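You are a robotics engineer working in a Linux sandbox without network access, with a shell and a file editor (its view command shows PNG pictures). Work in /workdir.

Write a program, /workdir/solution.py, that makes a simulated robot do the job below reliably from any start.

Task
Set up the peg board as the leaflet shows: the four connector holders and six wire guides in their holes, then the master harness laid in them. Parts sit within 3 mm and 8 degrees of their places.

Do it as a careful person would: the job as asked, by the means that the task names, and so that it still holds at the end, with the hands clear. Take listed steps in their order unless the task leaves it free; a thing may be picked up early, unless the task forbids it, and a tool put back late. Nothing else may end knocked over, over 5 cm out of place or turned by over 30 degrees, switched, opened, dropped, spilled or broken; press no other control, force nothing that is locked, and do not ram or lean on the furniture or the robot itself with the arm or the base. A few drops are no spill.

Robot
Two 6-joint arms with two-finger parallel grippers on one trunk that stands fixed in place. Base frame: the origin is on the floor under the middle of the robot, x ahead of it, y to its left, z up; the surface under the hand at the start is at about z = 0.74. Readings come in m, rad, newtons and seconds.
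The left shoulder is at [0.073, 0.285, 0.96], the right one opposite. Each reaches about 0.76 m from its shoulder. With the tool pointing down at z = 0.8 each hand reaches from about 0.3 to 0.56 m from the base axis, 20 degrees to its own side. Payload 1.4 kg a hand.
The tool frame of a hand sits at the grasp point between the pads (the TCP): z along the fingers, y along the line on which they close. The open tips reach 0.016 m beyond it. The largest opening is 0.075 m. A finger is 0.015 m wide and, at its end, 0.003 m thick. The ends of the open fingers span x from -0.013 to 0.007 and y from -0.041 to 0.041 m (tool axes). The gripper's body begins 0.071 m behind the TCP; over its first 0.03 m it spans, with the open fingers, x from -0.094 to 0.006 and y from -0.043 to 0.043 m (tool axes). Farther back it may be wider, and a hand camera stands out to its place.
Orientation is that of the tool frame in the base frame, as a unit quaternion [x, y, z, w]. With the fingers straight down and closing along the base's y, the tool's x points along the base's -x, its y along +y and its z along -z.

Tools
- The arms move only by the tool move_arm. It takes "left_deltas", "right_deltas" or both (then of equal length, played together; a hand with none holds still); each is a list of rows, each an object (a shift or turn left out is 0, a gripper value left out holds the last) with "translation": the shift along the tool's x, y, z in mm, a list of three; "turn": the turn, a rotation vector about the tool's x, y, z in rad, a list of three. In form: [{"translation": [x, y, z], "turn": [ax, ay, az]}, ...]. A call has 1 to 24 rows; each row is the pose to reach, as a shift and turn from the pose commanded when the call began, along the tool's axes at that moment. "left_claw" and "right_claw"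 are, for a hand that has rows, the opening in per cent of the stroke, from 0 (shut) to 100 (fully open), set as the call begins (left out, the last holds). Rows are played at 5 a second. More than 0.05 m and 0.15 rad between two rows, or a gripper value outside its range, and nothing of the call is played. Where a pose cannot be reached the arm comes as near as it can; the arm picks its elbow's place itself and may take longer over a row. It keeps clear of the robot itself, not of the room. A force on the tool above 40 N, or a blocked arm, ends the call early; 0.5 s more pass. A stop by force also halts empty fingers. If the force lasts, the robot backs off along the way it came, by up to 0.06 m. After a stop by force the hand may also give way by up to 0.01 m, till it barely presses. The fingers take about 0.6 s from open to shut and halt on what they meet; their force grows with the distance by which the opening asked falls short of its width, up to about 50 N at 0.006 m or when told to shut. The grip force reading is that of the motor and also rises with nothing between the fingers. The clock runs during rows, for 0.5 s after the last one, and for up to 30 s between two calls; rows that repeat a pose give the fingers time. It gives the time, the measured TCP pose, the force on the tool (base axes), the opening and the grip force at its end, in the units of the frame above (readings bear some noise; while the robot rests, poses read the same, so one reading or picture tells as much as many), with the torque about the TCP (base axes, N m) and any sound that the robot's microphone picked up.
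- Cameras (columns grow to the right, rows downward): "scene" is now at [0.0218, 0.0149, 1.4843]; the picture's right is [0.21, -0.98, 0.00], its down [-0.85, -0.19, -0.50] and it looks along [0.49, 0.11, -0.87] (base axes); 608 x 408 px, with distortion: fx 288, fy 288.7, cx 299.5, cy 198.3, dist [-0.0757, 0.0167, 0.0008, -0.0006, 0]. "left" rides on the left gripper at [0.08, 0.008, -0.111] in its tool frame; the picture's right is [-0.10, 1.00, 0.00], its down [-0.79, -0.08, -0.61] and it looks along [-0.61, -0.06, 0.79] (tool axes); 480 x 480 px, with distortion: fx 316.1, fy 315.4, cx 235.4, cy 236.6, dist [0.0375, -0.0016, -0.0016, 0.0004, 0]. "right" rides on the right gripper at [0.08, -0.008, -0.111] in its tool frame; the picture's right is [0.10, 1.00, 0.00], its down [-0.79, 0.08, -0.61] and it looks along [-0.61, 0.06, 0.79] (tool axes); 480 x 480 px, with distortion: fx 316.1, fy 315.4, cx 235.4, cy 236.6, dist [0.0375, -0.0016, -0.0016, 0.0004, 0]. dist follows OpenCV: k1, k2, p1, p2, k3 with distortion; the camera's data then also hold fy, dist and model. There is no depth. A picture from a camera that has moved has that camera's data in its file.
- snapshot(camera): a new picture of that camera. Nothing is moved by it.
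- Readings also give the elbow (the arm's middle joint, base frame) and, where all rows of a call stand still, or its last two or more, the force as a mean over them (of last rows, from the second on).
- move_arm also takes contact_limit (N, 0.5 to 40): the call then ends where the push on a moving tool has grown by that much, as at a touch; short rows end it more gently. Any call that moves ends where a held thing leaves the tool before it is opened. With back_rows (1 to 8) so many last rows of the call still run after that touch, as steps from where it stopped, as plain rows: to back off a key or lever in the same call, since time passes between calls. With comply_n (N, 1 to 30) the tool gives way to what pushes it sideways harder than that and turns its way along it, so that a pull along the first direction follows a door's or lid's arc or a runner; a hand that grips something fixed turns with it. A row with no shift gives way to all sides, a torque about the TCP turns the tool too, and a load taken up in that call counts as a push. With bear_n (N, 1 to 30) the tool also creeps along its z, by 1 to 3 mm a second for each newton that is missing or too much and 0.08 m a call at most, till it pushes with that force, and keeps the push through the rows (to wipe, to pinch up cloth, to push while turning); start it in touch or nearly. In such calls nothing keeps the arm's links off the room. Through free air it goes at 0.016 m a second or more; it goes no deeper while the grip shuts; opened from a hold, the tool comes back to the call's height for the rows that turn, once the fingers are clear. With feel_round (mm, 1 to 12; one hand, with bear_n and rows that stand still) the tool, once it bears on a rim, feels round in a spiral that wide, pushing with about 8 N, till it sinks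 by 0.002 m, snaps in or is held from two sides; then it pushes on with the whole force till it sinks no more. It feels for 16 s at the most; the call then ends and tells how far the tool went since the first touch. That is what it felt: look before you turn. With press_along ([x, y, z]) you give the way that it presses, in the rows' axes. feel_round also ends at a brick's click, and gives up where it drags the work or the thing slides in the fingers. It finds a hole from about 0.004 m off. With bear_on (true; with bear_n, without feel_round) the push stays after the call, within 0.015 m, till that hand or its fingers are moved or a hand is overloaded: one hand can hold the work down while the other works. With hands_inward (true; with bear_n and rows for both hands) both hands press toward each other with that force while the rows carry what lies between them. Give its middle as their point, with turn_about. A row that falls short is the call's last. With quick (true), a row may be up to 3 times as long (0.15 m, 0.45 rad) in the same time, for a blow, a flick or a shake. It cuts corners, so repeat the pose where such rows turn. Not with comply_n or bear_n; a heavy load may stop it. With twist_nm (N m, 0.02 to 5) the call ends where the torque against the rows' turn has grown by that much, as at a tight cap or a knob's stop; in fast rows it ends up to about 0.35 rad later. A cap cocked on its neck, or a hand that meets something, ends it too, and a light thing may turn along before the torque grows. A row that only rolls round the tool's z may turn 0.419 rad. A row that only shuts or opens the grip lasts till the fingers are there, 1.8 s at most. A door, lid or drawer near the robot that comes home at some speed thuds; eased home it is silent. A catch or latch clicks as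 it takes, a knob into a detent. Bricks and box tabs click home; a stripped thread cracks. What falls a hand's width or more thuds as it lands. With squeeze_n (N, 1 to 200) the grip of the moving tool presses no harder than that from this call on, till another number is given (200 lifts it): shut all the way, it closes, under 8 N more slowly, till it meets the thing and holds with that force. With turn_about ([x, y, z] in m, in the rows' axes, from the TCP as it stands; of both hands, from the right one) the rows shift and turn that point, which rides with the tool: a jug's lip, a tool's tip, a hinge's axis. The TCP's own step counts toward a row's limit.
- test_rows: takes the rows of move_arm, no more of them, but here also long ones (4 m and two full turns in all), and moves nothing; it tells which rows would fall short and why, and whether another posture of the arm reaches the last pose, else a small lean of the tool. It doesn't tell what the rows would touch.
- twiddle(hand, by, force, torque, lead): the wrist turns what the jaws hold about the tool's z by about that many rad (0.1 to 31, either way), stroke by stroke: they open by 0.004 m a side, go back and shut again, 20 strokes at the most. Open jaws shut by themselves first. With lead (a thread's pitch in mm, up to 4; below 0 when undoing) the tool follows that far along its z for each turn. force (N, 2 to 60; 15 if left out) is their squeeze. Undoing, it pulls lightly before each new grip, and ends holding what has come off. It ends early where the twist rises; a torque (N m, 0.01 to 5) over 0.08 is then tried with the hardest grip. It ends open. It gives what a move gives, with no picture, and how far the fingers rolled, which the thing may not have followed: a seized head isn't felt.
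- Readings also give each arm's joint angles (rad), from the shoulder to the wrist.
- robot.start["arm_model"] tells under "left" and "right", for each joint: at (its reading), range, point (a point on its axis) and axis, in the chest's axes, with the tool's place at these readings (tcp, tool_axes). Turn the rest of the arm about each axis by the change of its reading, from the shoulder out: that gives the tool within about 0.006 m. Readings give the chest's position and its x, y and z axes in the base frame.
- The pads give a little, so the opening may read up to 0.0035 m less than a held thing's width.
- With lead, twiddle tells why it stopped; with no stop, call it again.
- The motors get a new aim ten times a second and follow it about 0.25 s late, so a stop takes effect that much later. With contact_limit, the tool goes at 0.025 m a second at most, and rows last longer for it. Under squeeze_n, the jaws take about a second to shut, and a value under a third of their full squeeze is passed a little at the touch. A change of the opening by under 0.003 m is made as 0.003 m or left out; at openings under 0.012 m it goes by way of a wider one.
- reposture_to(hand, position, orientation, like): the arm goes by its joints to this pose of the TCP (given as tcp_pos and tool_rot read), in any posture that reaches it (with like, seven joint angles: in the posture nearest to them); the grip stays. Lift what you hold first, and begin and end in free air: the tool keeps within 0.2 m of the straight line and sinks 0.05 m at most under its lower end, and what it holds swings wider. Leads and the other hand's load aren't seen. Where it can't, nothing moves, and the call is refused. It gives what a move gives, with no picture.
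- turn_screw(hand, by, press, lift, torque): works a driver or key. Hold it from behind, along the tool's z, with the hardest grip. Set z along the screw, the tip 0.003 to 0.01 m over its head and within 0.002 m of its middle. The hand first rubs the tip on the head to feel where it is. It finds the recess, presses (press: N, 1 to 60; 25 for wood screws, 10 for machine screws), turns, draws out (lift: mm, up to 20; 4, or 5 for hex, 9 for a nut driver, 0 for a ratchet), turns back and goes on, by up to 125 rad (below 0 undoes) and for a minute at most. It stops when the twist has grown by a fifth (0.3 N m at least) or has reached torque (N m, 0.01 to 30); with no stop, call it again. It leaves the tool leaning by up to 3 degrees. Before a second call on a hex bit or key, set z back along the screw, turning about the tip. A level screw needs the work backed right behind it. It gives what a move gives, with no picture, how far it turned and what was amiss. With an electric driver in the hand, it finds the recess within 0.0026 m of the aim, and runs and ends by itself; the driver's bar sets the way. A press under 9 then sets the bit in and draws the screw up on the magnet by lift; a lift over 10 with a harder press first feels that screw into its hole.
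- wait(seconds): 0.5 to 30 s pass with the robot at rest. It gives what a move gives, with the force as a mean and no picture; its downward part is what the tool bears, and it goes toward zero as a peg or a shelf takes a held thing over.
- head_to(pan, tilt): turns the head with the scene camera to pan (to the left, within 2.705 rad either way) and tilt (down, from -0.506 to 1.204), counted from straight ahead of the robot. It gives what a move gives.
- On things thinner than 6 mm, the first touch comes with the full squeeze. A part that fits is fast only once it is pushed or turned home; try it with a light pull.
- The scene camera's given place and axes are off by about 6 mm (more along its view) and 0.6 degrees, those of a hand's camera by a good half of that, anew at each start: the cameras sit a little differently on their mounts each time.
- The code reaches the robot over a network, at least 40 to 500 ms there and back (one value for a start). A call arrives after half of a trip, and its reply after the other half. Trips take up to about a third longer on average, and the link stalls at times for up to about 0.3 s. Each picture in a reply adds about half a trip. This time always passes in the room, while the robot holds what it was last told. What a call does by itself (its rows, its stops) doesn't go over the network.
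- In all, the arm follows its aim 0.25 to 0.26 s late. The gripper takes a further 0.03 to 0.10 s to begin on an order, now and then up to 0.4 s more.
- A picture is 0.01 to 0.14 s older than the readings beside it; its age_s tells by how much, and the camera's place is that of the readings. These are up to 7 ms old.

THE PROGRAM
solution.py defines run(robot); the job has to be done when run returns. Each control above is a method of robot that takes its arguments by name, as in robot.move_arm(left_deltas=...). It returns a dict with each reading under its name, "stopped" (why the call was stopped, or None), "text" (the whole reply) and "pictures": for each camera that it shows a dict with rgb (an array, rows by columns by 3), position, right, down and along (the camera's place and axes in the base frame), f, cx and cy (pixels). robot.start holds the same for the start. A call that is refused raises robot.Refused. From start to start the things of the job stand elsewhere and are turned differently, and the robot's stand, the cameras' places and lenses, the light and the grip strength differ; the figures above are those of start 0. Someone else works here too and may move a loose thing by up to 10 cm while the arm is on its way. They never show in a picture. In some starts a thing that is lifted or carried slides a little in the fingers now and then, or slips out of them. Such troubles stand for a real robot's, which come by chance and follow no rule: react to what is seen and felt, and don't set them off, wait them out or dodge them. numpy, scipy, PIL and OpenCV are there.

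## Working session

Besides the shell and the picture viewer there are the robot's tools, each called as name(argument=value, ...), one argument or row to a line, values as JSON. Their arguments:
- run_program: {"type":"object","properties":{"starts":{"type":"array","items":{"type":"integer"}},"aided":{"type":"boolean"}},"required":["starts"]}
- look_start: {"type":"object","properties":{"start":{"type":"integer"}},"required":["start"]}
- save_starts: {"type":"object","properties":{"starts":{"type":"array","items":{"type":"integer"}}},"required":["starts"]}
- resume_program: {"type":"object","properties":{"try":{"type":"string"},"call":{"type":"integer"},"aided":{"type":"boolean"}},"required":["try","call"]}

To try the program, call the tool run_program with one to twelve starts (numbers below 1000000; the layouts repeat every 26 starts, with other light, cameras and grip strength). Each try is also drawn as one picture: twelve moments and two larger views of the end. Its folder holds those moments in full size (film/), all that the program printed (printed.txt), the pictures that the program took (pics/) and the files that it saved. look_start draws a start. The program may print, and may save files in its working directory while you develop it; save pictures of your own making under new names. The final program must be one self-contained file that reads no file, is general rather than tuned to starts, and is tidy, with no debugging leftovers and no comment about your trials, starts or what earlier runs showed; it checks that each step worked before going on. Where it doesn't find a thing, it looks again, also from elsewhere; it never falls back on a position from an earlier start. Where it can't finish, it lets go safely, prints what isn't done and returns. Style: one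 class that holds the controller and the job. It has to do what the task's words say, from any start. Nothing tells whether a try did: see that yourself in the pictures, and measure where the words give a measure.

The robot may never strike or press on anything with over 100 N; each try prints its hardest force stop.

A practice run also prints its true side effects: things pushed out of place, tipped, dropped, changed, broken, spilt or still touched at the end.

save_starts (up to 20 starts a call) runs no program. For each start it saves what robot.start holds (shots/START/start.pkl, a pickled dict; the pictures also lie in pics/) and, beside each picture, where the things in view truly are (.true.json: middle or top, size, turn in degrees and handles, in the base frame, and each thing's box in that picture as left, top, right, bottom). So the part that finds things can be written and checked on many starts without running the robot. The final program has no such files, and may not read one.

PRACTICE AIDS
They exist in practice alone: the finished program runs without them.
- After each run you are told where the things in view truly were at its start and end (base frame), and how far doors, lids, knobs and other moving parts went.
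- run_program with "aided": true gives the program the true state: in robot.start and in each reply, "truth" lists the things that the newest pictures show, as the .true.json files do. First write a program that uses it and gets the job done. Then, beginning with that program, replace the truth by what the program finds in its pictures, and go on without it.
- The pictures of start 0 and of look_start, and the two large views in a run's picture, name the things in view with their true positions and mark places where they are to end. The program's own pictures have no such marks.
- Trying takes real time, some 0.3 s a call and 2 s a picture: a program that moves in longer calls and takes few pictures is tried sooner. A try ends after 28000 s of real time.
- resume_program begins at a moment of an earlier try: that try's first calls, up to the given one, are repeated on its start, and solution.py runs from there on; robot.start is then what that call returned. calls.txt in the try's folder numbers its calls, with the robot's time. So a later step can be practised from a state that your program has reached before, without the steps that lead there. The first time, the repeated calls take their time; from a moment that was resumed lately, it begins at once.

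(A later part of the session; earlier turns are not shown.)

```bash
cd /workdir; python3 -c "
import pickle, json
from PIL import Image
for s in [2,28,54,3,29,55]:
    d=pickle.load(open(f'shots/{s}/start.pkl','rb'))
    p=d['pictures']
    print(s, d['left_tcp_pos'], d['right_tcp_pos'], d['head pan, tilt'], [ (round(p[c]['f']),round(p[c]['cx']),round(p[c]['cy']),round(p[c]['dist'][0],3)) for c in p])
    print([t['centre'] for t in json.load(open(f'shots/{s}/pics/000_scene.true.json'))['things']][:5])
W=Image.new('RGB',(400*5,400*4))
for s in range(20):
    W.paste(Image.open(f'shots/{s}/pics/000_right.png').resize((400,400)),((s%5)*400,(s//5)*400))
W.save('/tmp/a.png')
"

```

```text
2 [0.3091, 0.3702, 0.9566] [0.2151, -0.6123, 0.9588] [-0.028, 0.965] [(328, 300, 198, np.float64(-0.076)), (316, 235, 237, np.float64(0.038)), (316, 235, 237, np.float64(0.038))]
[[0.611, -0.243, 0.768], [0.455, -0.28, 0.768], [0.635, -0.153, 0.768], [0.46, -0.543, 0.768], [0.428, -0.563, 0.754]]
28 [0.3089, 0.3702, 0.9572] [0.3143, -0.3844, 0.9585] [0.01, 1.066] [(328, 300, 198, np.float64(-0.076)), (316, 235, 237, np.float64(0.038)), (316, 235, 237, np.float64(0.038))]
[[0.611, -0.243, 0.768], [0.455, -0.28, 0.768], [0.635, -0.153, 0.768], [0.459, -0.543, 0.768], [0.427, -0.563, 0.754]]
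54 [0.3087, 0.3693, 0.9562] [0.2911, -0.2666, 0.9582] [0.0, 1.065] [(322, 300, 198, np.float64(-0.076)), (316, 235, 237, np.float64(0.038)), (316, 235, 237, np.float64(0.038))]
[[0.611, -0.243, 0.768], [0.455, -0.28, 0.768], [0.635, -0.153, 0.768], [0.459, -0.543, 0.768], [0.427, -0.563, 0.754]]
3 [0.2667, -0.0439, 0.9628] [0.2934, -0.3712, 0.9585] [-0.194, 1.007] [(308, 300, 198, np.float64(-0.076)), (316, 235, 237, np.float64(0.038)), (316, 235, 237, np.float64(0.038))]
[[0.602, -0.292, 0.768], [0.258, -0.431, 0.768], [0.316, -0.594, 0.768], [0.276, -0.367, 0.768], [0.514, -0.598, 0.768]]
29 [0.271, -0.0262, 0.9614] [0.3098, -0.367, 0.9901] [-0.215, 1.004] [(337, 300, 198, np.float64(-0.076)), (316, 235, 237, np.float64(0.038)), (316, 235, 237, np.float64(0.038))]
[[0.602, -0.292, 0.768], [0.258, -0.431, 0.768], [0.316, -0.594, 0.768], [0.276, -0.367, 0.768], [0.514, -0.598, 0.768]]
55 [0.2645, -0.054, 0.9624] [0.289, -0.3165, 0.9888] [-0.22, 1.014] [(324, 300, 198, np.float64(-0.076)), (316, 235, 237, np.float64(0.038)), (316, 235, 237, np.float64(0.038))]
[[0.602, -0.292, 0.768], [0.258, -0.431, 0.768], [0.316, -0.594, 0.768], [0.276, -0.367, 0.768], [0.514, -0.598, 0.768]]
```

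View /tmp/a.png

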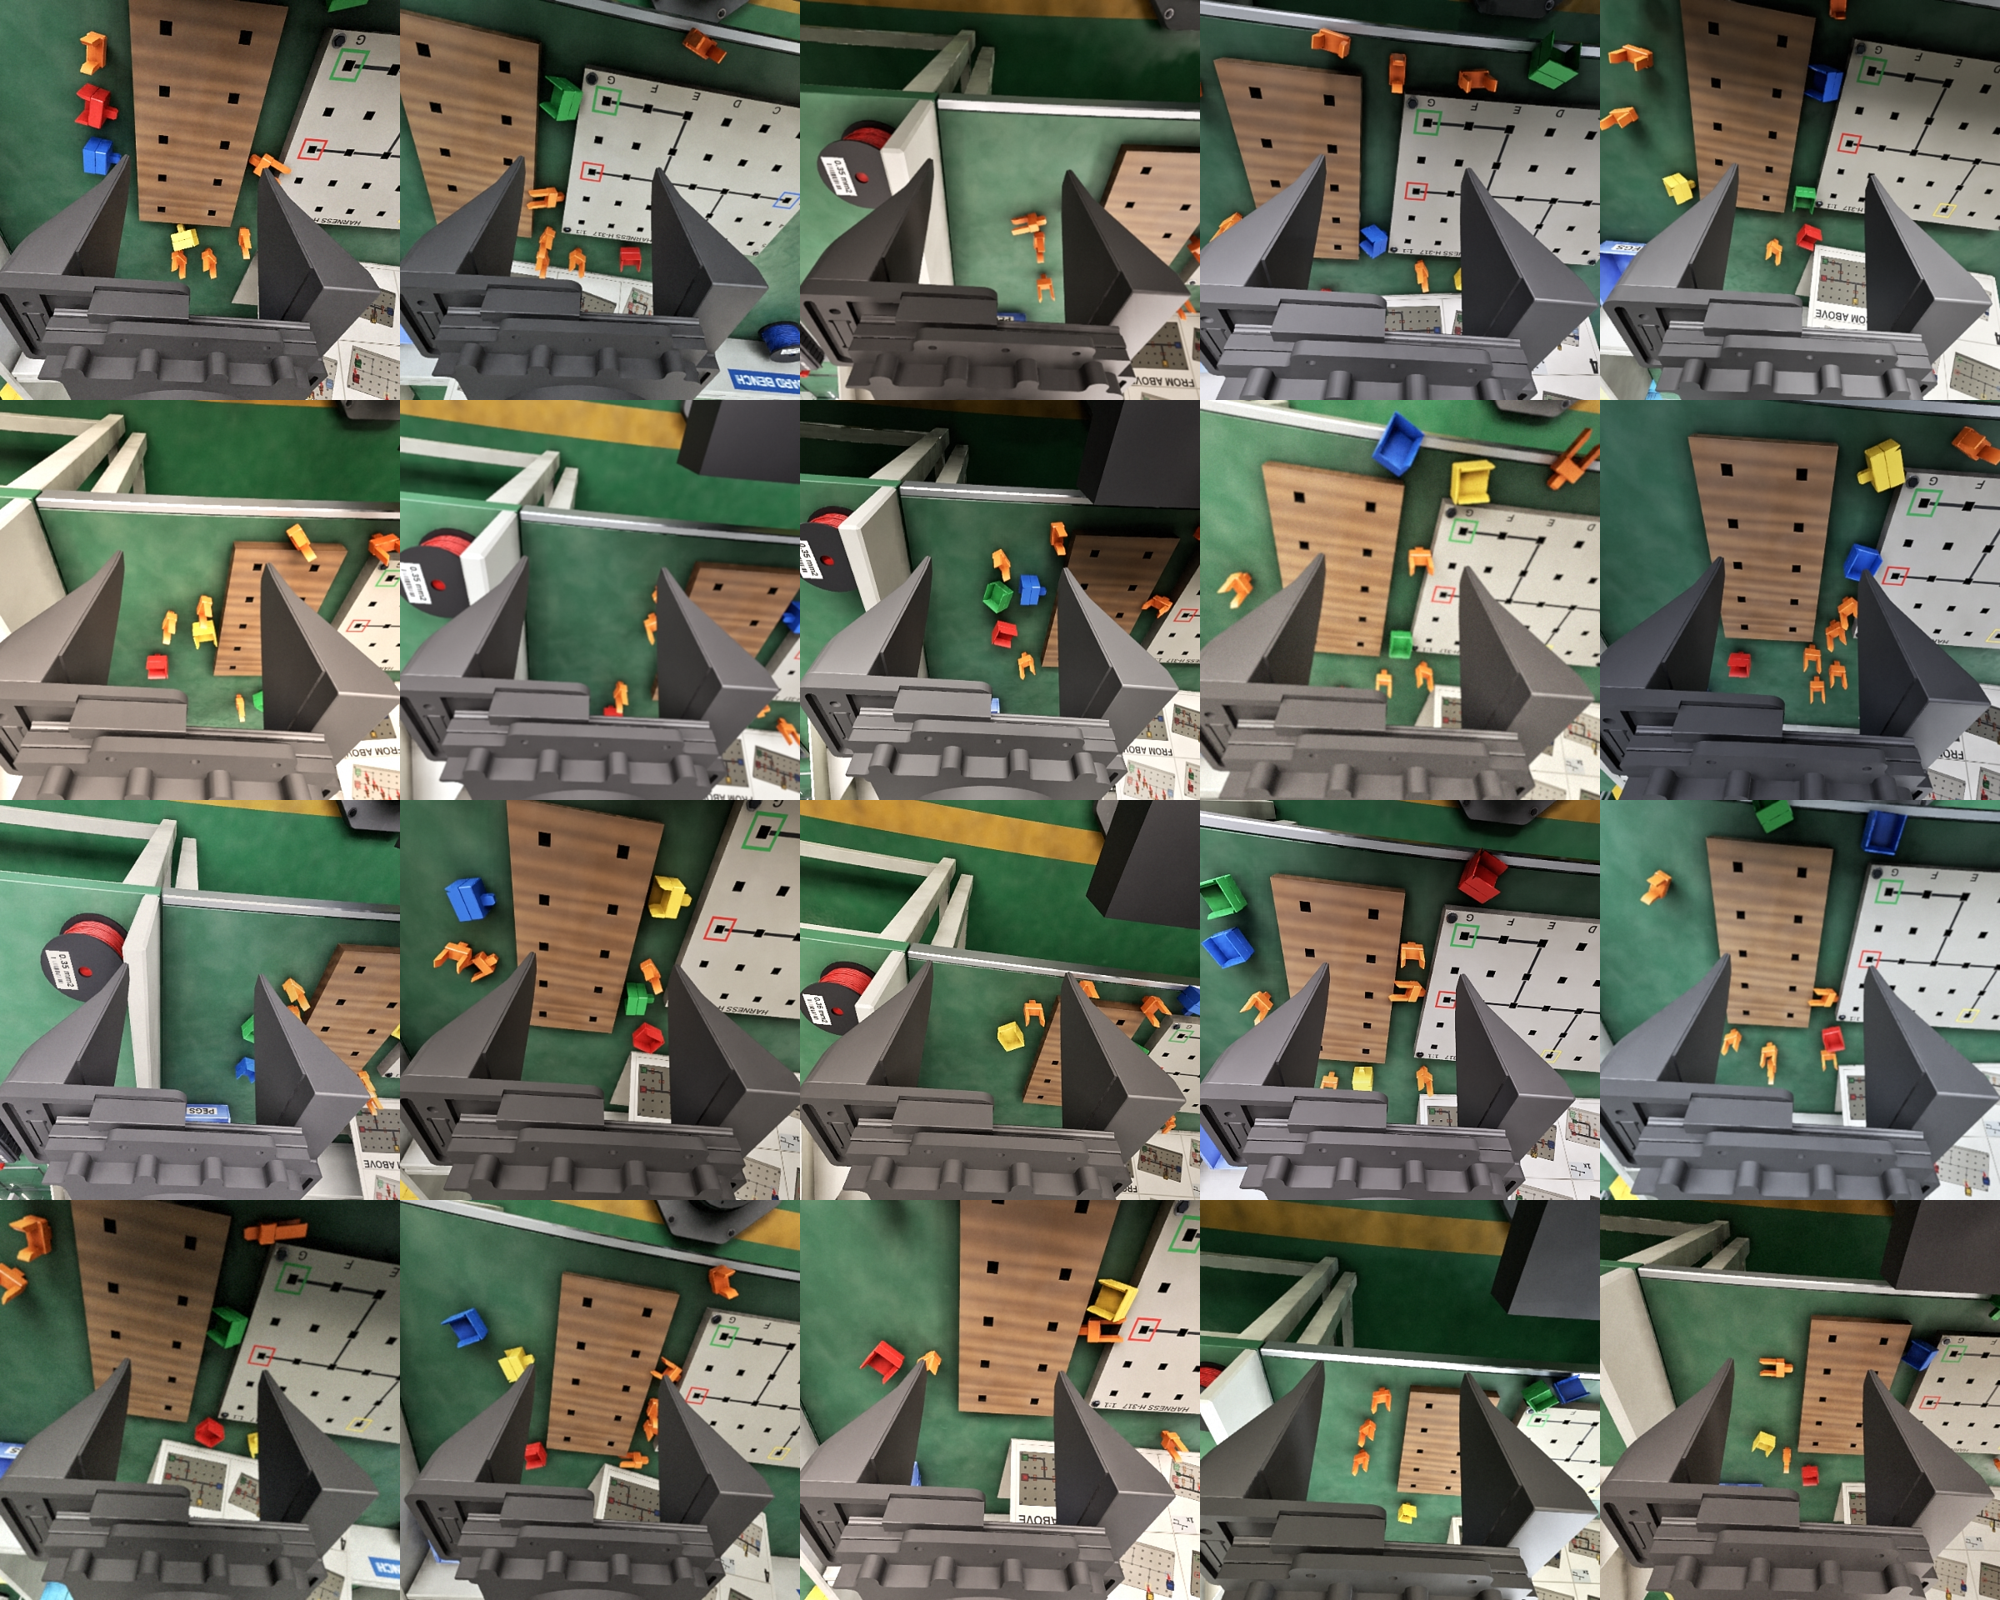

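```bash
cd /workdir; cat > dev/kin.py <<'EOF'
import numpy as np
from scipy.spatial.transform import Rotation as Rot
DOWN = np.diag([-1.0, 1.0, -1.0])
Q0 = np.array([0,0,np.pi/2,np.pi/2,np.pi/2,0])
LO = np.array([-2.58309,-1.53589,0.03491,-1.53589,0.03491,-2.05949]); HI=np.array([3.01942,2.05949,3.05433,1.53589,3.10669,2.05949])
def rot(v):
    return Rot.from_rotvec(v).as_matrix()
def T_of(p,R):
    T=np.eye(4);T[:3,:3]=R;T[:3,3]=p;return T
def inv(T):
    return T_of(-T[:3,:3].T@T[:3,3],T[:3,:3].T)
def geom(h):
    s=1 if h=='right' else -1
    y=-0.3*s
    P=np.array([[0.06,y,-0.0409],[0.08,y,0],[0.08,y,0.264],[0.325,y,0.324],[0.3645,y,0.25],[0.325,y,0.2147]])+[0,0,0.96]
    A=np.array([[0,0,s],[0,1,0],[0,1,0],[0,1,0],[-s,0,0],[0,0,-s]],float)
    return P,A,T_of([0.281,y,0.0837+0.96],DOWN)
def fk(h,q,full=False):
    P,A,T0=geom(h); T=np.eye(4); ps=[];ax=[];Ts=[]
    for i in range(6):
        ps.append(T[:3,:3]@P[i]+T[:3,3]); ax.append(T[:3,:3]@A[i])
        R=rot(A[i]*(q[i]-Q0[i])); T=T@T_of(P[i]-R@P[i],R); Ts.append(T)
    if full: return T@T0,np.array(ps),np.array(ax),Ts
    return T@T0
def jac(h,q):
    T,ps,ax,_=fk(h,q,True)
    return np.vstack([np.cross(ax,T[:3,3]-ps).T,ax.T])
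def ik(h,T):
    s=1 if h=='right' else -1
    R=T[:3,:3]; W=T[:3,3]-R@[0.044,0,0.1663]-[0.06,-0.3*s,0.96]
    a=np.arctan2(W[1],W[0]); Rl=rot([0,0,-a])@R
    z=Rl[:,2]; b=np.arcsin(np.clip(-z[1],-1,1)); pit=np.arctan2(-z[0],-z[2])
    Rr=(rot([0,pit,0])@rot([-b,0,0])).T@Rl@DOWN
    c=-np.arctan2(Rr[1,0],Rr[0,0])
    r=np.hypot(W[0],W[1])-0.02+0.074*np.sin(pit); zz=W[2]+0.074*np.cos(pit)
    l1,l2=0.264,np.hypot(0.245,0.06); d=np.hypot(r,zz)
    ce=(d*d-l1*l1-l2*l2)/(2*l1*l2)
    if abs(ce)>1: return None
    e=np.arccos(ce); q2=np.arctan2(r,zz)-np.arctan2(l2*np.sin(e),l1+l2*ce)
    q3=e+np.arctan2(0.06,0.245)
    q=np.array([s*a,q2,q3,pit-q2-q3+np.pi,np.pi/2+s*b,s*c])
    return q
def ok(q,m=0.0): return q is not None and np.all(q>LO+m) and np.all(q<HI-m)
def R_of(yaw=0,pitch=0,roll=0,side=0):
    d=np.pi/180
    return rot([0,0,yaw*d])@rot([0,-pitch*d,0])@rot([side*d,0,0])@DOWN@rot([0,0,roll*d])
def q6(r,h): return np.delete(np.array(r[h+'_joint angles']),2)
def Tm(r,h): return T_of(r[h+'_tcp_pos'],Rot.from_quat(r[h+'_tool_rot']).as_matrix())
if __name__=='__main__':
    rng=np.random.default_rng(0)
    for h in ('left','right'):
        for i in range(3):
            q=np.array([0,0.5,1.3,0.7,1.57,0])+rng.uniform(-.6,.6,6)
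            print(np.abs(ik(h,fk(h,q))-q).max())
    import pickle
    for s in range(4):
        d=pickle.load(open(f'/workdir/shots/{s}/start.pkl','rb'))
        for h in ('left','right'): print(np.round((fk(h,q6(d,h))[:3,3]-d[h+'_tcp_pos'])*1000,2), np.round(ik(h,Tm(d,h))-q6(d,h),4))
EOF
python3 dev/kin.py
cat > dev/rec.py <<'EOF'
import numpy as np, pickle, time
from kin import *
class Rec:
    def __init__(s,robot):
        s.r=robot; s.log=[('start',{},robot.start)]; s.last=robot.start
        s.cmd={h:Tm(robot.start,h) for h in ('left','right')}
    def call(s,name,**kw):
        t=time.time()
        r=getattr(s.r,name)(**kw)
        if 'clock' in r: s.last=r
        s.log.append((name,kw,r,{h:s.cmd[h].copy() for h in s.cmd},dict((k,v) for k,v in s.last.items() if k!='pictures'),time.time()-t))
        return r
    def go(s,h,T,step=0.04,hold=0,**kw):
        D=inv(s.cmd[h])@T; d=D[:3,3]; rv=Rot.from_matrix(D[:3,:3]).as_rotvec()
        n=int(max(1,np.ceil(np.linalg.norm(d)/step),np.ceil(np.linalg.norm(rv)/0.13)))
        rows=[{'translation':list(d*1000*min(i+1,n)/n),'turn':list(rv*min(i+1,n)/n)} for i in range(n+hold)]
        s.cmd[h]=T.copy()
        r=s.call('move_arm',**{h+'_deltas':rows},**kw)
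        if r['stopped'] or 'reach' in r['text']: print('!!',r['stopped'],[l for l in r['text'].split('\n') if 'reach' in l])
        return r
    def jump(s,h,T):
        q=ik(h,T); s.cmd[h]=T.copy()
        return s.call('reposture_to',hand=h,position=list(T[:3,3]),orientation=list(Rot.from_matrix(T[:3,:3]).as_quat()),like=list(np.insert(q,2,0)))
    def snap(s,c): return s.call('snapshot',camera=c)
    def save(s): pickle.dump(s.log,open('log.pkl','wb'))
EOF
cat > solution.py <<'EOF'
import sys; sys.path.insert(0,'/workdir/dev')
from rec import *
def run(robot):
    s=Rec(robot)
    try: job(s)
    finally: s.save()
def job(s):
    tr={t['name']:t for t in s.r.start['truth']} if isinstance(s.r.start['truth'],list) else None
    print(s.r.start['truth'] if tr is None else tr.keys())
    st=np.array(tr['peg stand']['centre']); bc=np.array([st[0],st[1]+0.3,0.76])
    rng=np.random.default_rng(1)
    park={'left':T_of([0.25,0.5,1.0],R_of(30)),'right':T_of([0.25,-0.5,1.0],R_of(-30))}
    r=s.jump('left',park['left']); print(r['text'])
    s.jump('right',park['right'])
    s.call('head_to',pan=0.0,tilt=1.0); s.snap('scene')
    for h in ('right','left'):
        n=0
        while n<26:
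            R=R_of(rng.uniform(-110,110),0)
            R=rot(np.array([rng.uniform(-30,30),rng.uniform(-40,20),0])*np.pi/180)@R
            tgt=bc+[rng.uniform(-.06,.06),rng.uniform(-.1,.1),0]
            cam=R@np.array([0.08,0,-0.111]); al=R@np.array([-0.5,0,0.86])
            if al[2]>-0.6: continue
            p=tgt-al*rng.uniform(0.22,0.34)-cam
            T=T_of(p,R)
            low=min((T@np.array([x,y,z,1]))[2] for x,z in[(0,0.016),(-0.094,-0.07),(0.11,-0.1)] for y in(-.05,.05))
            if low<0.84 or p[0]>0.56 or not ok(ik(h,T),0.12): continue
            try: s.jump(h,T)
            except s.r.Refused as e: print('refused',e); continue
            s.snap(h); n+=1
        T=T_of([bc[0]-0.04,bc[1]+(0.08 if h=='left' else -0.08),0.86],R_of(-40 if h=='left' else 40,0))
        s.jump(h,T)
        for c in (100,60,35,20,0,100):
            s.go(h,T,hold=4,**{h+'_claw':c}); s.snap(h)
        for ax in range(3):
            for d in [1,2,3,4,6,8,12,11,10,8,6,4,2,0,-4,0]:
                T2=T.copy(); T2[ax,3]+=d/1000; s.go(h,T2)
        s.jump(h,park[h])
EOF
```

```text
3.219646771412954e-15
4.440892098500626e-16
6.661338147750939e-16
2.6645352591003757e-15
4.440892098500626e-16
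1.887379141862766e-15
[-0.04 -0.08 -0.2 ] [ 0.0004 -0.0004 -0.0005  0.0006  0.0014  0.0004]
[-0.2   0.53  0.08] [-0.0017  0.0004 -0.0002 -0.0009 -0.     -0.0017]
[0.15 0.19 0.16] [ 0.0001  0.0006 -0.     -0.0001 -0.001   0.0011]
[-0.24 -0.19  0.03] [ 0.0006  0.0014 -0.001   0.0001 -0.0002  0.0006]
[0.3  0.13 0.28] [-0.0005  0.      0.0012 -0.     -0.0015 -0.0014]
[ 0.36 -0.17 -0.29] [ 0.0002 -0.0019  0.0017 -0.0003  0.0016  0.0001]
[0.24 0.62 0.1 ] [ 0.0013  0.0019 -0.0027  0.0009  0.      0.0014]
[-0.05  0.17  0.35] [ 0.0003  0.001   0.0005 -0.0009  0.0014  0.0003]
```

run_program(
  starts=[2,6,29],
  aided=true,
)

```text
start 2: the program ran to its end; ended at 187 s after 232 calls; force stops 0; side effects: none; picture: runs/005_start2/film.png
truly, at the start (base frame, m): wire guide middle [0.611, -0.243, 0.768], turned -104.0 degrees; wire guide middle [0.455, -0.28, 0.768], turned -125.0 degrees; wire guide middle [0.635, -0.153, 0.768], turned 99.0 degrees; wire guide middle [0.46, -0.543, 0.768], turned -85.0 degrees; wire guide middle [0.428, -0.563, 0.754], turned -159.0 degrees; wire guide middle [0.583, -0.515, 0.768], turned 18.0 degrees; connector holder middle [0.396, -0.489, 0.758], turned -92.0 degrees; connector holder middle [0.612, -0.073, 0.761], turned -134.0 degrees; connector holder middle [0.613, -0.385, 0.761], turned -26.0 degrees; connector holder middle [0.253, -0.251, 0.758], turned -172.0 degrees; master harness middle [0.439, 0.288, 0.748], turned 97.0 degrees; wire spool middle [0.32, -0.785, 0.77], turned 0.0 degrees; parts bin middle [0.34, 0.675, 0.777], turned -178.0 degrees; peg stand middle [0.435, -0.38, 0.75], turned -90.0 degrees
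truly, at the end (base frame, m): wire guide middle [0.611, -0.243, 0.768], turned -104.0 degrees; wire guide middle [0.455, -0.28, 0.768], turned -125.0 degrees; wire guide middle [0.635, -0.153, 0.768], turned 99.0 degrees; wire guide middle [0.46, -0.543, 0.768], turned -85.0 degrees; wire guide middle [0.428, -0.563, 0.754], turned -159.0 degrees; wire guide middle [0.583, -0.515, 0.768], turned 18.0 degrees; connector holder middle [0.396, -0.489, 0.758], turned -92.0 degrees; connector holder middle [0.612, -0.073, 0.761], turned -134.0 degrees; connector holder middle [0.613, -0.385, 0.761], turned -26.0 degrees; connector holder middle [0.253, -0.251, 0.758], turned -172.0 degrees; master harness middle [0.439, 0.288, 0.748], turned 97.0 degrees; parts bin middle [0.34, 0.675, 0.777], turned -178.0 degrees; peg stand middle [0.435, -0.38, 0.75], turned -90.0 degrees; wire spool middle [0.32, -0.785, 0.77], turned 0.0 degrees
dict_keys(['wire guide', 'connector holder', 'master harness', 'wire spool', 'parts bin', 'peg stand'])
clock: 1.1
left_tcp_pos: [0.2503, 0.5021, 1.0002]
left_tool_rot: [-0.264, 0.964, 0.012, 0.008]
left_contact_force: [-2.7, -2.5, -0.9]
left_moment: [0.03, -0.04, 0.03]
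left_width: 0.0749
left_grasp_force: 0.0
left_joint angles: [-0.77, 0.162, 0.0, 1.567, 1.386, 1.585, -0.236]
left_elbow: [0.105, 0.3441, 1.221]
right_tcp_pos: [0.2151, -0.6122, 0.9588]
right_tool_rot: [0.005, 1.0, -0.006, 0.001]
right_contact_force: [0.2, -1.3, -0.2]
right_moment: [-0.03, 0.04, -0.01]
right_width: 0.0749
right_grasp_force: 0.0
right_joint angles: [-1.002, 0.374, 0.0, 1.464, 1.293, 1.576, -0.99]
right_elbow: [0.1228, -0.3981, 1.2061]
chest position: [-0.0002, -0.0, 0.96]
chest axes: [[1.0, 0.0001, 0.0], [-0.0001, 1.0, 0.0], [0.0, 0.0, 1.0]]
head pan, tilt: [-0.028, 0.965]

start 6: the program ran to its end; ended at 216 s after 232 calls; force stops 0; side effects: none; picture: runs/005_start6/film.png
truly, at the start (base frame, m): wire guide middle [0.33, -0.396, 0.768], turned 67.0 degrees; wire guide middle [0.388, -0.395, 0.768], turned 35.0 degrees; wire guide middle [0.56, -0.423, 0.768], turned -105.0 degrees; wire guide middle [0.655, -0.046, 0.768], turned 174.0 degrees; wire guide middle [0.619, -0.123, 0.748], turned 123.0 degrees; wire guide middle [0.634, 0.101, 0.768], turned 25.0 degrees; connector holder middle [0.36, -0.178, 0.757], turned 2.0 degrees; connector holder middle [0.713, -0.328, 0.761], turned 27.0 degrees; connector holder middle [0.64, -0.428, 0.761], turned -90.0 degrees; connector holder middle [0.623, -0.177, 0.761], turned 38.0 degrees; master harness middle [0.461, 0.468, 0.748], turned -63.0 degrees; wire spool middle [0.32, -0.685, 0.77], turned 0.0 degrees; peg stand middle [0.435, -0.28, 0.75], turned -90.0 degrees; parts bin middle [0.34, 0.775, 0.777], turned -178.0 degrees
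truly, at the end (base frame, m): wire guide middle [0.33, -0.396, 0.768], turned 67.0 degrees; wire guide middle [0.388, -0.395, 0.768], turned 35.0 degrees; wire guide middle [0.56, -0.423, 0.768], turned -105.0 degrees; wire guide middle [0.655, -0.046, 0.768], turned 174.0 degrees; wire guide middle [0.619, -0.123, 0.748], turned 123.0 degrees; wire guide middle [0.634, 0.101, 0.768], turned 25.0 degrees; connector holder middle [0.36, -0.178, 0.757], turned 2.0 degrees; connector holder middle [0.713, -0.328, 0.761], turned 27.0 degrees; connector holder middle [0.64, -0.428, 0.761], turned -90.0 degrees; connector holder middle [0.623, -0.177, 0.761], turned 38.0 degrees; master harness middle [0.461, 0.468, 0.748], turned -63.0 degrees; wire spool middle [0.32, -0.685, 0.77], turned 0.0 degrees; parts bin middle [0.34, 0.775, 0.777], turned -178.0 degrees; peg stand middle [0.435, -0.28, 0.75], turned -90.0 degrees
dict_keys(['wire guide', 'connector holder', 'master harness', 'wire spool', 'peg stand', 'parts bin'])
clock: 1.1
left_tcp_pos: [0.2478, 0.5008, 0.9997]
left_tool_rot: [-0.253, 0.967, 0.007, 0.005]
left_contact_force: [-3.4, -3.0, -2.1]
left_moment: [0.04, -0.02, -0.03]
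left_width: 0.0752
left_grasp_force: 0.0
left_joint angles: [-0.771, 0.161, 0.0, 1.571, 1.395, 1.578, -0.262]
left_elbow: [0.105, 0.3429, 1.221]
right_tcp_pos: [0.2055, -0.5185, 0.957]
right_tool_rot: [0.004, 1.0, 0.0, 0.001]
right_contact_force: [0.5, 0.3, -0.1]
right_moment: [0.01, 0.0, -0.01]
right_width: 0.0752
right_grasp_force: 0.1
right_joint angles: [-0.857, 0.07, 0.0, 1.845, 1.225, 1.571, -0.848]
right_elbow: [0.0851, -0.3291, 1.2228]
chest position: [0.0001, 0.0001, 0.96]
chest axes: [[1.0, 0.0001, 0.0], [-0.0001, 1.0, 0.0], [0.0, 0.0, 1.0]]
head pan, tilt: [0.115, 0.988]

start 29: the program crashed; ended at 144 s after 170 calls; force stops 0; side effects: none; picture: runs/005_start29/film.png
truly, at the start (base frame, m): wire guide middle [0.602, -0.292, 0.768], turned 117.0 degrees; wire guide middle [0.258, -0.431, 0.768], turned -10.0 degrees; wire guide middle [0.316, -0.594, 0.768], turned -12.0 degrees; wire guide middle [0.276, -0.367, 0.768], turned 93.0 degrees; wire guide middle [0.514, -0.598, 0.768], turned 37.0 degrees; wire guide middle [0.278, -0.284, 0.768], turned 7.0 degrees; connector holder middle [0.532, -0.376, 0.758], turned -93.0 degrees; connector holder middle [0.608, -0.207, 0.761], turned 165.0 degrees; connector holder middle [0.703, -0.47, 0.761], turned 54.0 degrees; connector holder middle [0.26, -0.208, 0.758], turned 164.0 degrees; master harness middle [0.488, 0.219, 0.748], turned 105.0 degrees; peg stand middle [0.435, -0.48, 0.75], turned -90.0 degrees
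truly, at the end (base frame, m): wire guide middle [0.602, -0.292, 0.768], turned 117.0 degrees; wire guide middle [0.258, -0.431, 0.768], turned -10.0 degrees; wire guide middle [0.316, -0.594, 0.768], turned -12.0 degrees; wire guide middle [0.276, -0.367, 0.768], turned 93.0 degrees; wire guide middle [0.514, -0.598, 0.768], turned 37.0 degrees; wire guide middle [0.278, -0.284, 0.768], turned 7.0 degrees; connector holder middle [0.532, -0.376, 0.758], turned -93.0 degrees; connector holder middle [0.608, -0.207, 0.761], turned 165.0 degrees; connector holder middle [0.703, -0.47, 0.761], turned 54.0 degrees; connector holder middle [0.26, -0.208, 0.758], turned 164.0 degrees; master harness middle [0.488, 0.219, 0.748], turned 105.0 degrees; peg stand middle [0.435, -0.48, 0.75], turned -90.0 degrees
dict_keys(['wire guide', 'connector holder', 'master harness', 'peg stand'])
clock: 1.9
left_tcp_pos: [0.2532, 0.5042, 0.9982]
left_tool_rot: [-0.27, 0.963, 0.006, -0.003]
left_contact_force: [3.2, 2.5, 0.0]
left_moment: [0.03, 0.02, 0.01]
left_width: 0.075
left_grasp_force: 0.1
left_joint angles: [-0.77, 0.199, 0.0, 1.534, 1.408, 1.585, -0.222]
left_elbow: [0.112, 0.35, 1.219]
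right_tcp_pos: [0.3101, -0.3666, 0.9901]
right_tool_rot: [-0.007, 1.0, -0.006, 0.0]
right_contact_force: [0.5, -0.7, -0.2]
right_moment: [0.01, 0.01, 0.02]
right_width: 0.075
right_grasp_force: 0.0
right_joint angles: [-0.215, 0.108, 0.0, 1.67, 1.358, 1.583, -0.229]
right_elbow: [0.1081, -0.3099, 1.2221]
chest position: [-0.0, -0.0001, 0.9601]
chest axes: [[1.0, 0.0002, 0.0], [-0.0002, 1.0, 0.0], [0.0, 0.0, 1.0]]
head pan, tilt: [-0.215, 1.004]
Traceback (most recent call last):
  File "solution.py", line 5, in run
    try: job(s)
         ~~~^^^
  File "solution.py", line 32, in job
    s.jump(h,T)
    ~~~~~~^^^^^
  File "/workdir/dev/rec.py", line 23, in jump
    return s.call('reposture_to',hand=h,position=list(T[:3,3]),orientation=list(Rot.from_matrix(T[:3,:3]).as_quat()),like=list(np.insert(q,2,0)))
                                                                                                                               ~~~~~~~~~^^^^^^^
IndexError: index 2 is out of bounds for axis 0 with size 1
```

```bash
ls -la --time-style=full-iso /workdir/runs/*/log.pkl /workdir/runs/*/solution.py
```

```text
-rw-r--r-- 1 agent agent     2102 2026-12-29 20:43:04.052930301 +0000 /workdir/runs/003_start2/solution.py
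-rw-r--r-- 1 agent agent 48103197 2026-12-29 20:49:42.584944867 +0000 /workdir/runs/005_start2/log.pkl
-rw-r--r-- 1 agent agent     1787 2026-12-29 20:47:08.867240621 +0000 /workdir/runs/005_start2/solution.py
-rw-r--r-- 1 agent agent 43673704 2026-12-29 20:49:13.728943812 +0000 /workdir/runs/005_start29/log.pkl
-rw-r--r-- 1 agent agent     1787 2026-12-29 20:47:08.132448905 +0000 /workdir/runs/005_start29/solution.py
-rw-r--r-- 1 agent agent 48117796 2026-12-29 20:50:01.084945543 +0000 /workdir/runs/005_start6/log.pkl
-rw-r--r-- 1 agent agent     1787 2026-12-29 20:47:09.383923480 +0000 /workdir/runs/005_start6/solution.py
```

```bash
cd /workdir; df -h . /tmp | cat; cat > dev/util.py <<'EOF'
import pickle, numpy as np, cv2
from kin import *
np.set_printoptions(precision=4, suppress=True, linewidth=170)
def load(run): return pickle.load(open(f'/workdir/runs/{run}/log.pkl','rb'))
def shots(log,cam=None):
    out=[]
    for e in log[1:]:
        if e[0]=='snapshot' and (cam is None or e[1]['camera']==cam):
            out.append((e[2]['pictures'][e[1]['camera']],e[4],e[3],e[2].get('truth')))
    return out
def montage(ims,cols,path='/tmp/a.png',scale=1):
    ims=[cv2.resize(i,None,fx=scale,fy=scale,interpolation=cv2.INTER_CUBIC if scale>1 else cv2.INTER_AREA) if scale!=1 else i for i in ims]
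    h=max(i.shape[0] for i in ims); w=max(i.shape[1] for i in ims)
    W=np.zeros((h*((len(ims)+cols-1)//cols),w*cols,3),np.uint8)
    for k,i in enumerate(ims):
        if i.ndim==2: i=np.dstack([i]*3)
        W[k//cols*h:k//cols*h+i.shape[0],k%cols*w:k%cols*w+i.shape[1]]=i
    cv2.imwrite(path,W[:,:,::-1])
EOF
cd dev; python3 -c "
from util import *
L=load('005_start2')
S=shots(L,'right')
montage([s[0]['rgb'] for s in S[:6]+S[-6:]],4)
print(S[0][3][:2])
for h in ('right','left'):
  for e in L[1:]:
    if e[0]=='move_arm' and h+'_deltas' in e[1]:
        r=e[2]; T=e[3][h]
        print(h, np.round(T[:3,3]*1000,1), np.round((np.array(r[h+'_tcp_pos'])-T[:3,3])*1000,1), np.round((q6(r,h)-ik(h,T))*1000,0), r[h+'_contact_force'], r[h+'_width'], r[h+'_grasp_force'])
  break
"
```

```text
Filesystem      Size  Used Avail Use% Mounted on
/dev/vda        252G  1.7G   80G   3% /
/dev/vda        252G  1.7G   80G   3% /
[{'name': 'wire guide', 'centre': [0.611, -0.243, 0.768], 'size': [0.016, 0.028, 0.056], 'yaw': -104.0, 'tilt': 0, 'foot_top_z': [0.74, 0.796]}, {'name': 'wire guide', 'centre': [0.455, -0.28, 0.768], 'size': [0.016, 0.028, 0.056], 'yaw': -125.0, 'tilt': 0, 'foot_top_z': [0.74, 0.796]}]
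right [ 395. -160.  860.] [-1.2 -1.4  0.6] [ -7. -15.  21. -14.  -9.   8.] [-4.6, -2.2, -0.8] 0.0749 0.0
right [ 395. -160.  860.] [-1.5 -1.5  2. ] [ -7. -15.  14.  -5.  -9.   5.] [-5.1, -2.2, -0.6] 0.045 0.1
right [ 395. -160.  860.] [-1.3 -1.3  2. ] [ -6. -15.  14.  -7.  -9.   5.] [-3.0, -1.7, -1.0] 0.0259 0.1
right [ 395. -160.  860.] [-1.2 -1.2  2. ] [ -6. -15.  14.  -7.  -9.   5.] [-2.5, -1.8, -0.1] 0.0151 0.0
right [ 395. -160.  860.] [-1.1 -1.1  2. ] [ -6. -15.  14.  -7.  -9.   5.] [-3.2, -0.9, 0.8] 0.0 41.3
right [ 395. -160.  860.] [-0.8 -0.9  1.8] [ -6. -15.  14.  -7.  -9.   5.] [-2.0, -1.4, -0.6] 0.0749 0.1
right [ 396. -160.  860.] [-1.7 -0.9  1.8] [ -5. -18.  19.  -9.  -9.   6.] [-3.8, -1.4, -0.2] 0.0749 0.0
right [ 397. -160.  860.] [-2.3 -0.7  2.1] [ -4. -21.  23. -11.  -9.   7.] [-4.8, -2.8, -0.5] 0.0749 0.0
right [ 398. -160.  860.] [-2.3 -0.1  3. ] [ -3. -24.  23. -14.  -9.   8.] [-5.2, -2.0, -0.1] 0.0749 0.1
right [ 399. -160.  860.] [-2.7 -0.2  2.5] [ -2. -25.  28. -16.  -9.   9.] [-4.6, -2.1, -0.2] 0.0749 0.0
right [ 401. -160.  860.] [-1.1  0.9  2.5] [ -1. -21.  21. -18.  -9.  11.] [-4.1, -1.9, -0.8] 0.0749 0.0
right [ 403. -160.  860.] [-1.7  1.2  2.5] [  1. -23.  25. -19.  -9.  11.] [-5.6, -2.3, 0.7] 0.0749 0.1
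right [ 407. -160.  860.] [-2.2  1.9  2.3] [  3. -25.  27. -21.  -9.  11.] [-5.2, -2.1, -2.1] 0.0749 0.0
right [ 406. -160.  860.] [-0.4  2.3  3.2] [  2. -20.  16. -15.  -9.  10.] [-3.9, -1.4, -0.4] 0.0749 0.2
right [ 405. -160.  860.] [0.7 2.2 3.2] [  1. -18.  12. -13.  -9.   9.] [-0.7, -0.9, 0.4] 0.0749 0.1
right [ 403. -160.  860.] [2.3 2.9 3.4] [  1. -11.   1. -10.  -9.   7.] [0.6, 0.3, 0.9] 0.0749 0.1
right [ 401. -160.  860.] [3.6 2.7 2.6] [-1. -4. -9. -6. -9.  5.] [2.8, 0.9, 1.3] 0.0749 0.0
right [ 399. -160.  860.] [1.3 1.5 0.1] [-2.  3. -6. -2. -9.  3.] [3.2, 1.8, 0.7] 0.0749 0.1
right [ 397. -160.  860.] [ 2.6  1.3 -0.4] [ -4.   9. -14.   3.  -9.   1.] [3.4, 0.2, 0.7] 0.0749 0.2
right [ 395. -160.  860.] [ 1.3 -0.1 -2.4] [ -6.  14. -12.   7.  -9.  -1.] [3.7, 0.5, 1.2] 0.0749 0.0
right [ 391. -160.  860.] [-1.3 -1.8 -6.9] [-6. 27. -9. 10. -9. -5.] [5.5, 1.1, -0.7] 0.0749 0.0
right [ 395. -160.  860.] [-4.9 -1.6 -6.3] [-2. 11. 13. -0. -9. -1.] [-0.5, -0.7, -1.3] 0.0749 0.0
right [ 395. -159.  860.] [-4.8 -2.5 -6.2] [-4. 10. 15. -1. -9. -3.] [-0.4, -0.3, -2.0] 0.0749 0.1
right [ 395. -158.  860.] [-4.8 -3.3 -6.2] [-7.  8. 18. -2. -9. -6.] [-1.0, -1.8, -0.6] 0.0749 0.1
right [ 395. -157.  860.] [-4.8 -4.2 -6.1] [-9.  6. 20. -3. -9. -8.] [-1.0, -1.4, -1.8] 0.0749 0.1
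right [ 395. -156.  860.] [-5.1 -4.3 -5.9] [ -8.   5.  21.  -4.  -9. -10.] [-1.8, -1.1, -1.7] 0.0749 0.0
right [ 395. -154.  860.] [-2.9 -3.4 -4. ] [ -9.   2.  17.  -4.  -9. -12.] [-2.5, -2.1, -0.3] 0.0749 0.1
right [ 395. -152.  860.] [-3.6 -3.6 -3.8] [ -8.  -2.  20.  -6.  -9. -12.] [-2.1, -2.2, -1.0] 0.0749 0.1
right [ 395. -148.  860.] [-1.5 -2.9 -1.7] [ -8.  -8.  19. -10.  -9. -14.] [-2.1, -2.3, -0.2] 0.0749 0.0
right [ 395. -149.  860.] [-1.5 -1.7 -1.6] [ -6.  -6.  16.  -9.  -9. -11.] [-2.4, -1.5, 0.1] 0.0749 0.0
right [ 395. -150.  860.] [-1.4 -0.7 -1.5] [-3. -5. 13. -8. -9. -9.] [-1.9, -1.4, -0.5] 0.0749 0.0
right [ 395. -152.  860.] [-1.1  0.9 -1.5] [ 1. -2.  8. -8. -9. -5.] [-0.4, -0.8, 0.2] 0.0749 0.0
right [ 395. -154.  860.] [-0.4  1.8 -1.6] [ 1.  2.  3. -6. -9. -0.] [0.7, -0.7, -0.3] 0.0749 0.0
right [ 395. -156.  860.] [-0.3  3.5 -1.6] [ 5.  5. -2. -4. -7.  4.] [0.7, 1.1, -0.6] 0.0749 0.0
right [ 395. -158.  860.] [-0.1  5.1 -1.6] [ 9.  8. -7. -2. -7.  7.] [2.7, 1.9, 0.6] 0.0749 0.0
right [ 395. -160.  860.] [ 0.1  5.3 -1.7] [  8.  11. -10.  -0.  -7.   8.] [3.2, 2.8, 0.2] 0.0749 0.1
right [ 395. -164.  860.] [-0.9  4.1 -3.8] [  7.  17. -10.   3.  -7.   8.] [3.9, 3.0, -0.4] 0.0749 0.1
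right [ 395. -160.  860.] [-1.4  1.1 -3.6] [ 1. 11. -0. -0. -7. -1.] [1.8, 1.1, -0.4] 0.0749 0.0
right [ 395. -160.  861.] [-1.5  1.1 -4.5] [ 1. 12.  2. -4. -7. -1.] [2.4, 1.6, -0.4] 0.0749 0.0
right [ 395. -160.  862.] [-1.5  0.9 -5.5] [ 1. 14.  4. -7. -7. -1.] [0.7, 0.1, -0.1] 0.0749 0.0
right [ 395. -160.  863.] [-1.5  0.8 -6.4] [ 1. 15.  6. -9. -7. -1.] [1.4, 0.0, -1.4] 0.0749 0.1
right [ 395. -160.  864.] [-1.6  0.7 -7.3] [  1.  14.   7. -12.  -7.  -1.] [-0.1, 1.3, -0.4] 0.0749 0.1
right [ 395. -160.  866.] [-2.6  0.6 -8.9] [  1.  16.  12. -14.  -7.  -1.] [0.3, 0.0, -2.1] 0.0749 0.2
right [ 395. -160.  868.] [ -3.9   0.1 -10.7] [  1.  19.  17. -16.  -7.  -1.] [0.8, 1.2, -2.1] 0.0749 0.0
right [ 395. -160.  872.] [ -5.6  -0.9 -13. ] [  1.  23.  22. -16.  -7.  -1.] [0.8, -0.3, -2.8] 0.0749 0.1
right [ 395. -160.  871.] [ -5.3  -1.  -11.3] [ 1. 22. 17. -9. -7. -1.] [-0.4, 0.1, -0.6] 0.0749 0.0
right [ 395. -160.  870.] [ -5.1  -0.9 -10.3] [ 1. 21. 14. -7. -7. -1.] [0.0, 0.3, -3.4] 0.0749 0.0
right [ 395. -160.  868.] [-4.9 -0.8 -8.3] [ 1. 19. 10.  0. -7. -1.] [0.4, 0.2, -1.7] 0.0749 0.1
right [ 395. -160.  866.] [-4.8 -0.5 -6.3] [ 1. 16.  5.  5. -7. -1.] [1.6, 1.2, -0.5] 0.0749 0.1
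right [ 395. -160.  864.] [-4.  -0.1 -4.4] [ 1. 14.  0.  8. -7. -1.] [2.0, 0.7, 0.4] 0.0749 0.0
right [ 395. -160.  862.] [-2.4  0.7 -2.9] [ 1. 12. -3.  9. -7. -1.] [2.3, 1.2, -0.3] 0.0749 0.2
right [ 395. -160.  860.] [-0.8  1.1 -1.2] [ 1.  9. -7.  9. -7. -1.] [3.1, 1.9, 0.6] 0.0749 0.1
right [ 395. -160.  856.] [-0.4  1.9  1.4] [  1.   4. -12.  11.  -7.  -1.] [3.2, 1.0, 0.5] 0.0749 0.0
right [ 395. -160.  860.] [-0.5  1.8 -2.8] [ 1.  9. -1. -2. -7. -1.] [1.5, 1.2, 1.1] 0.0749 0.1
```

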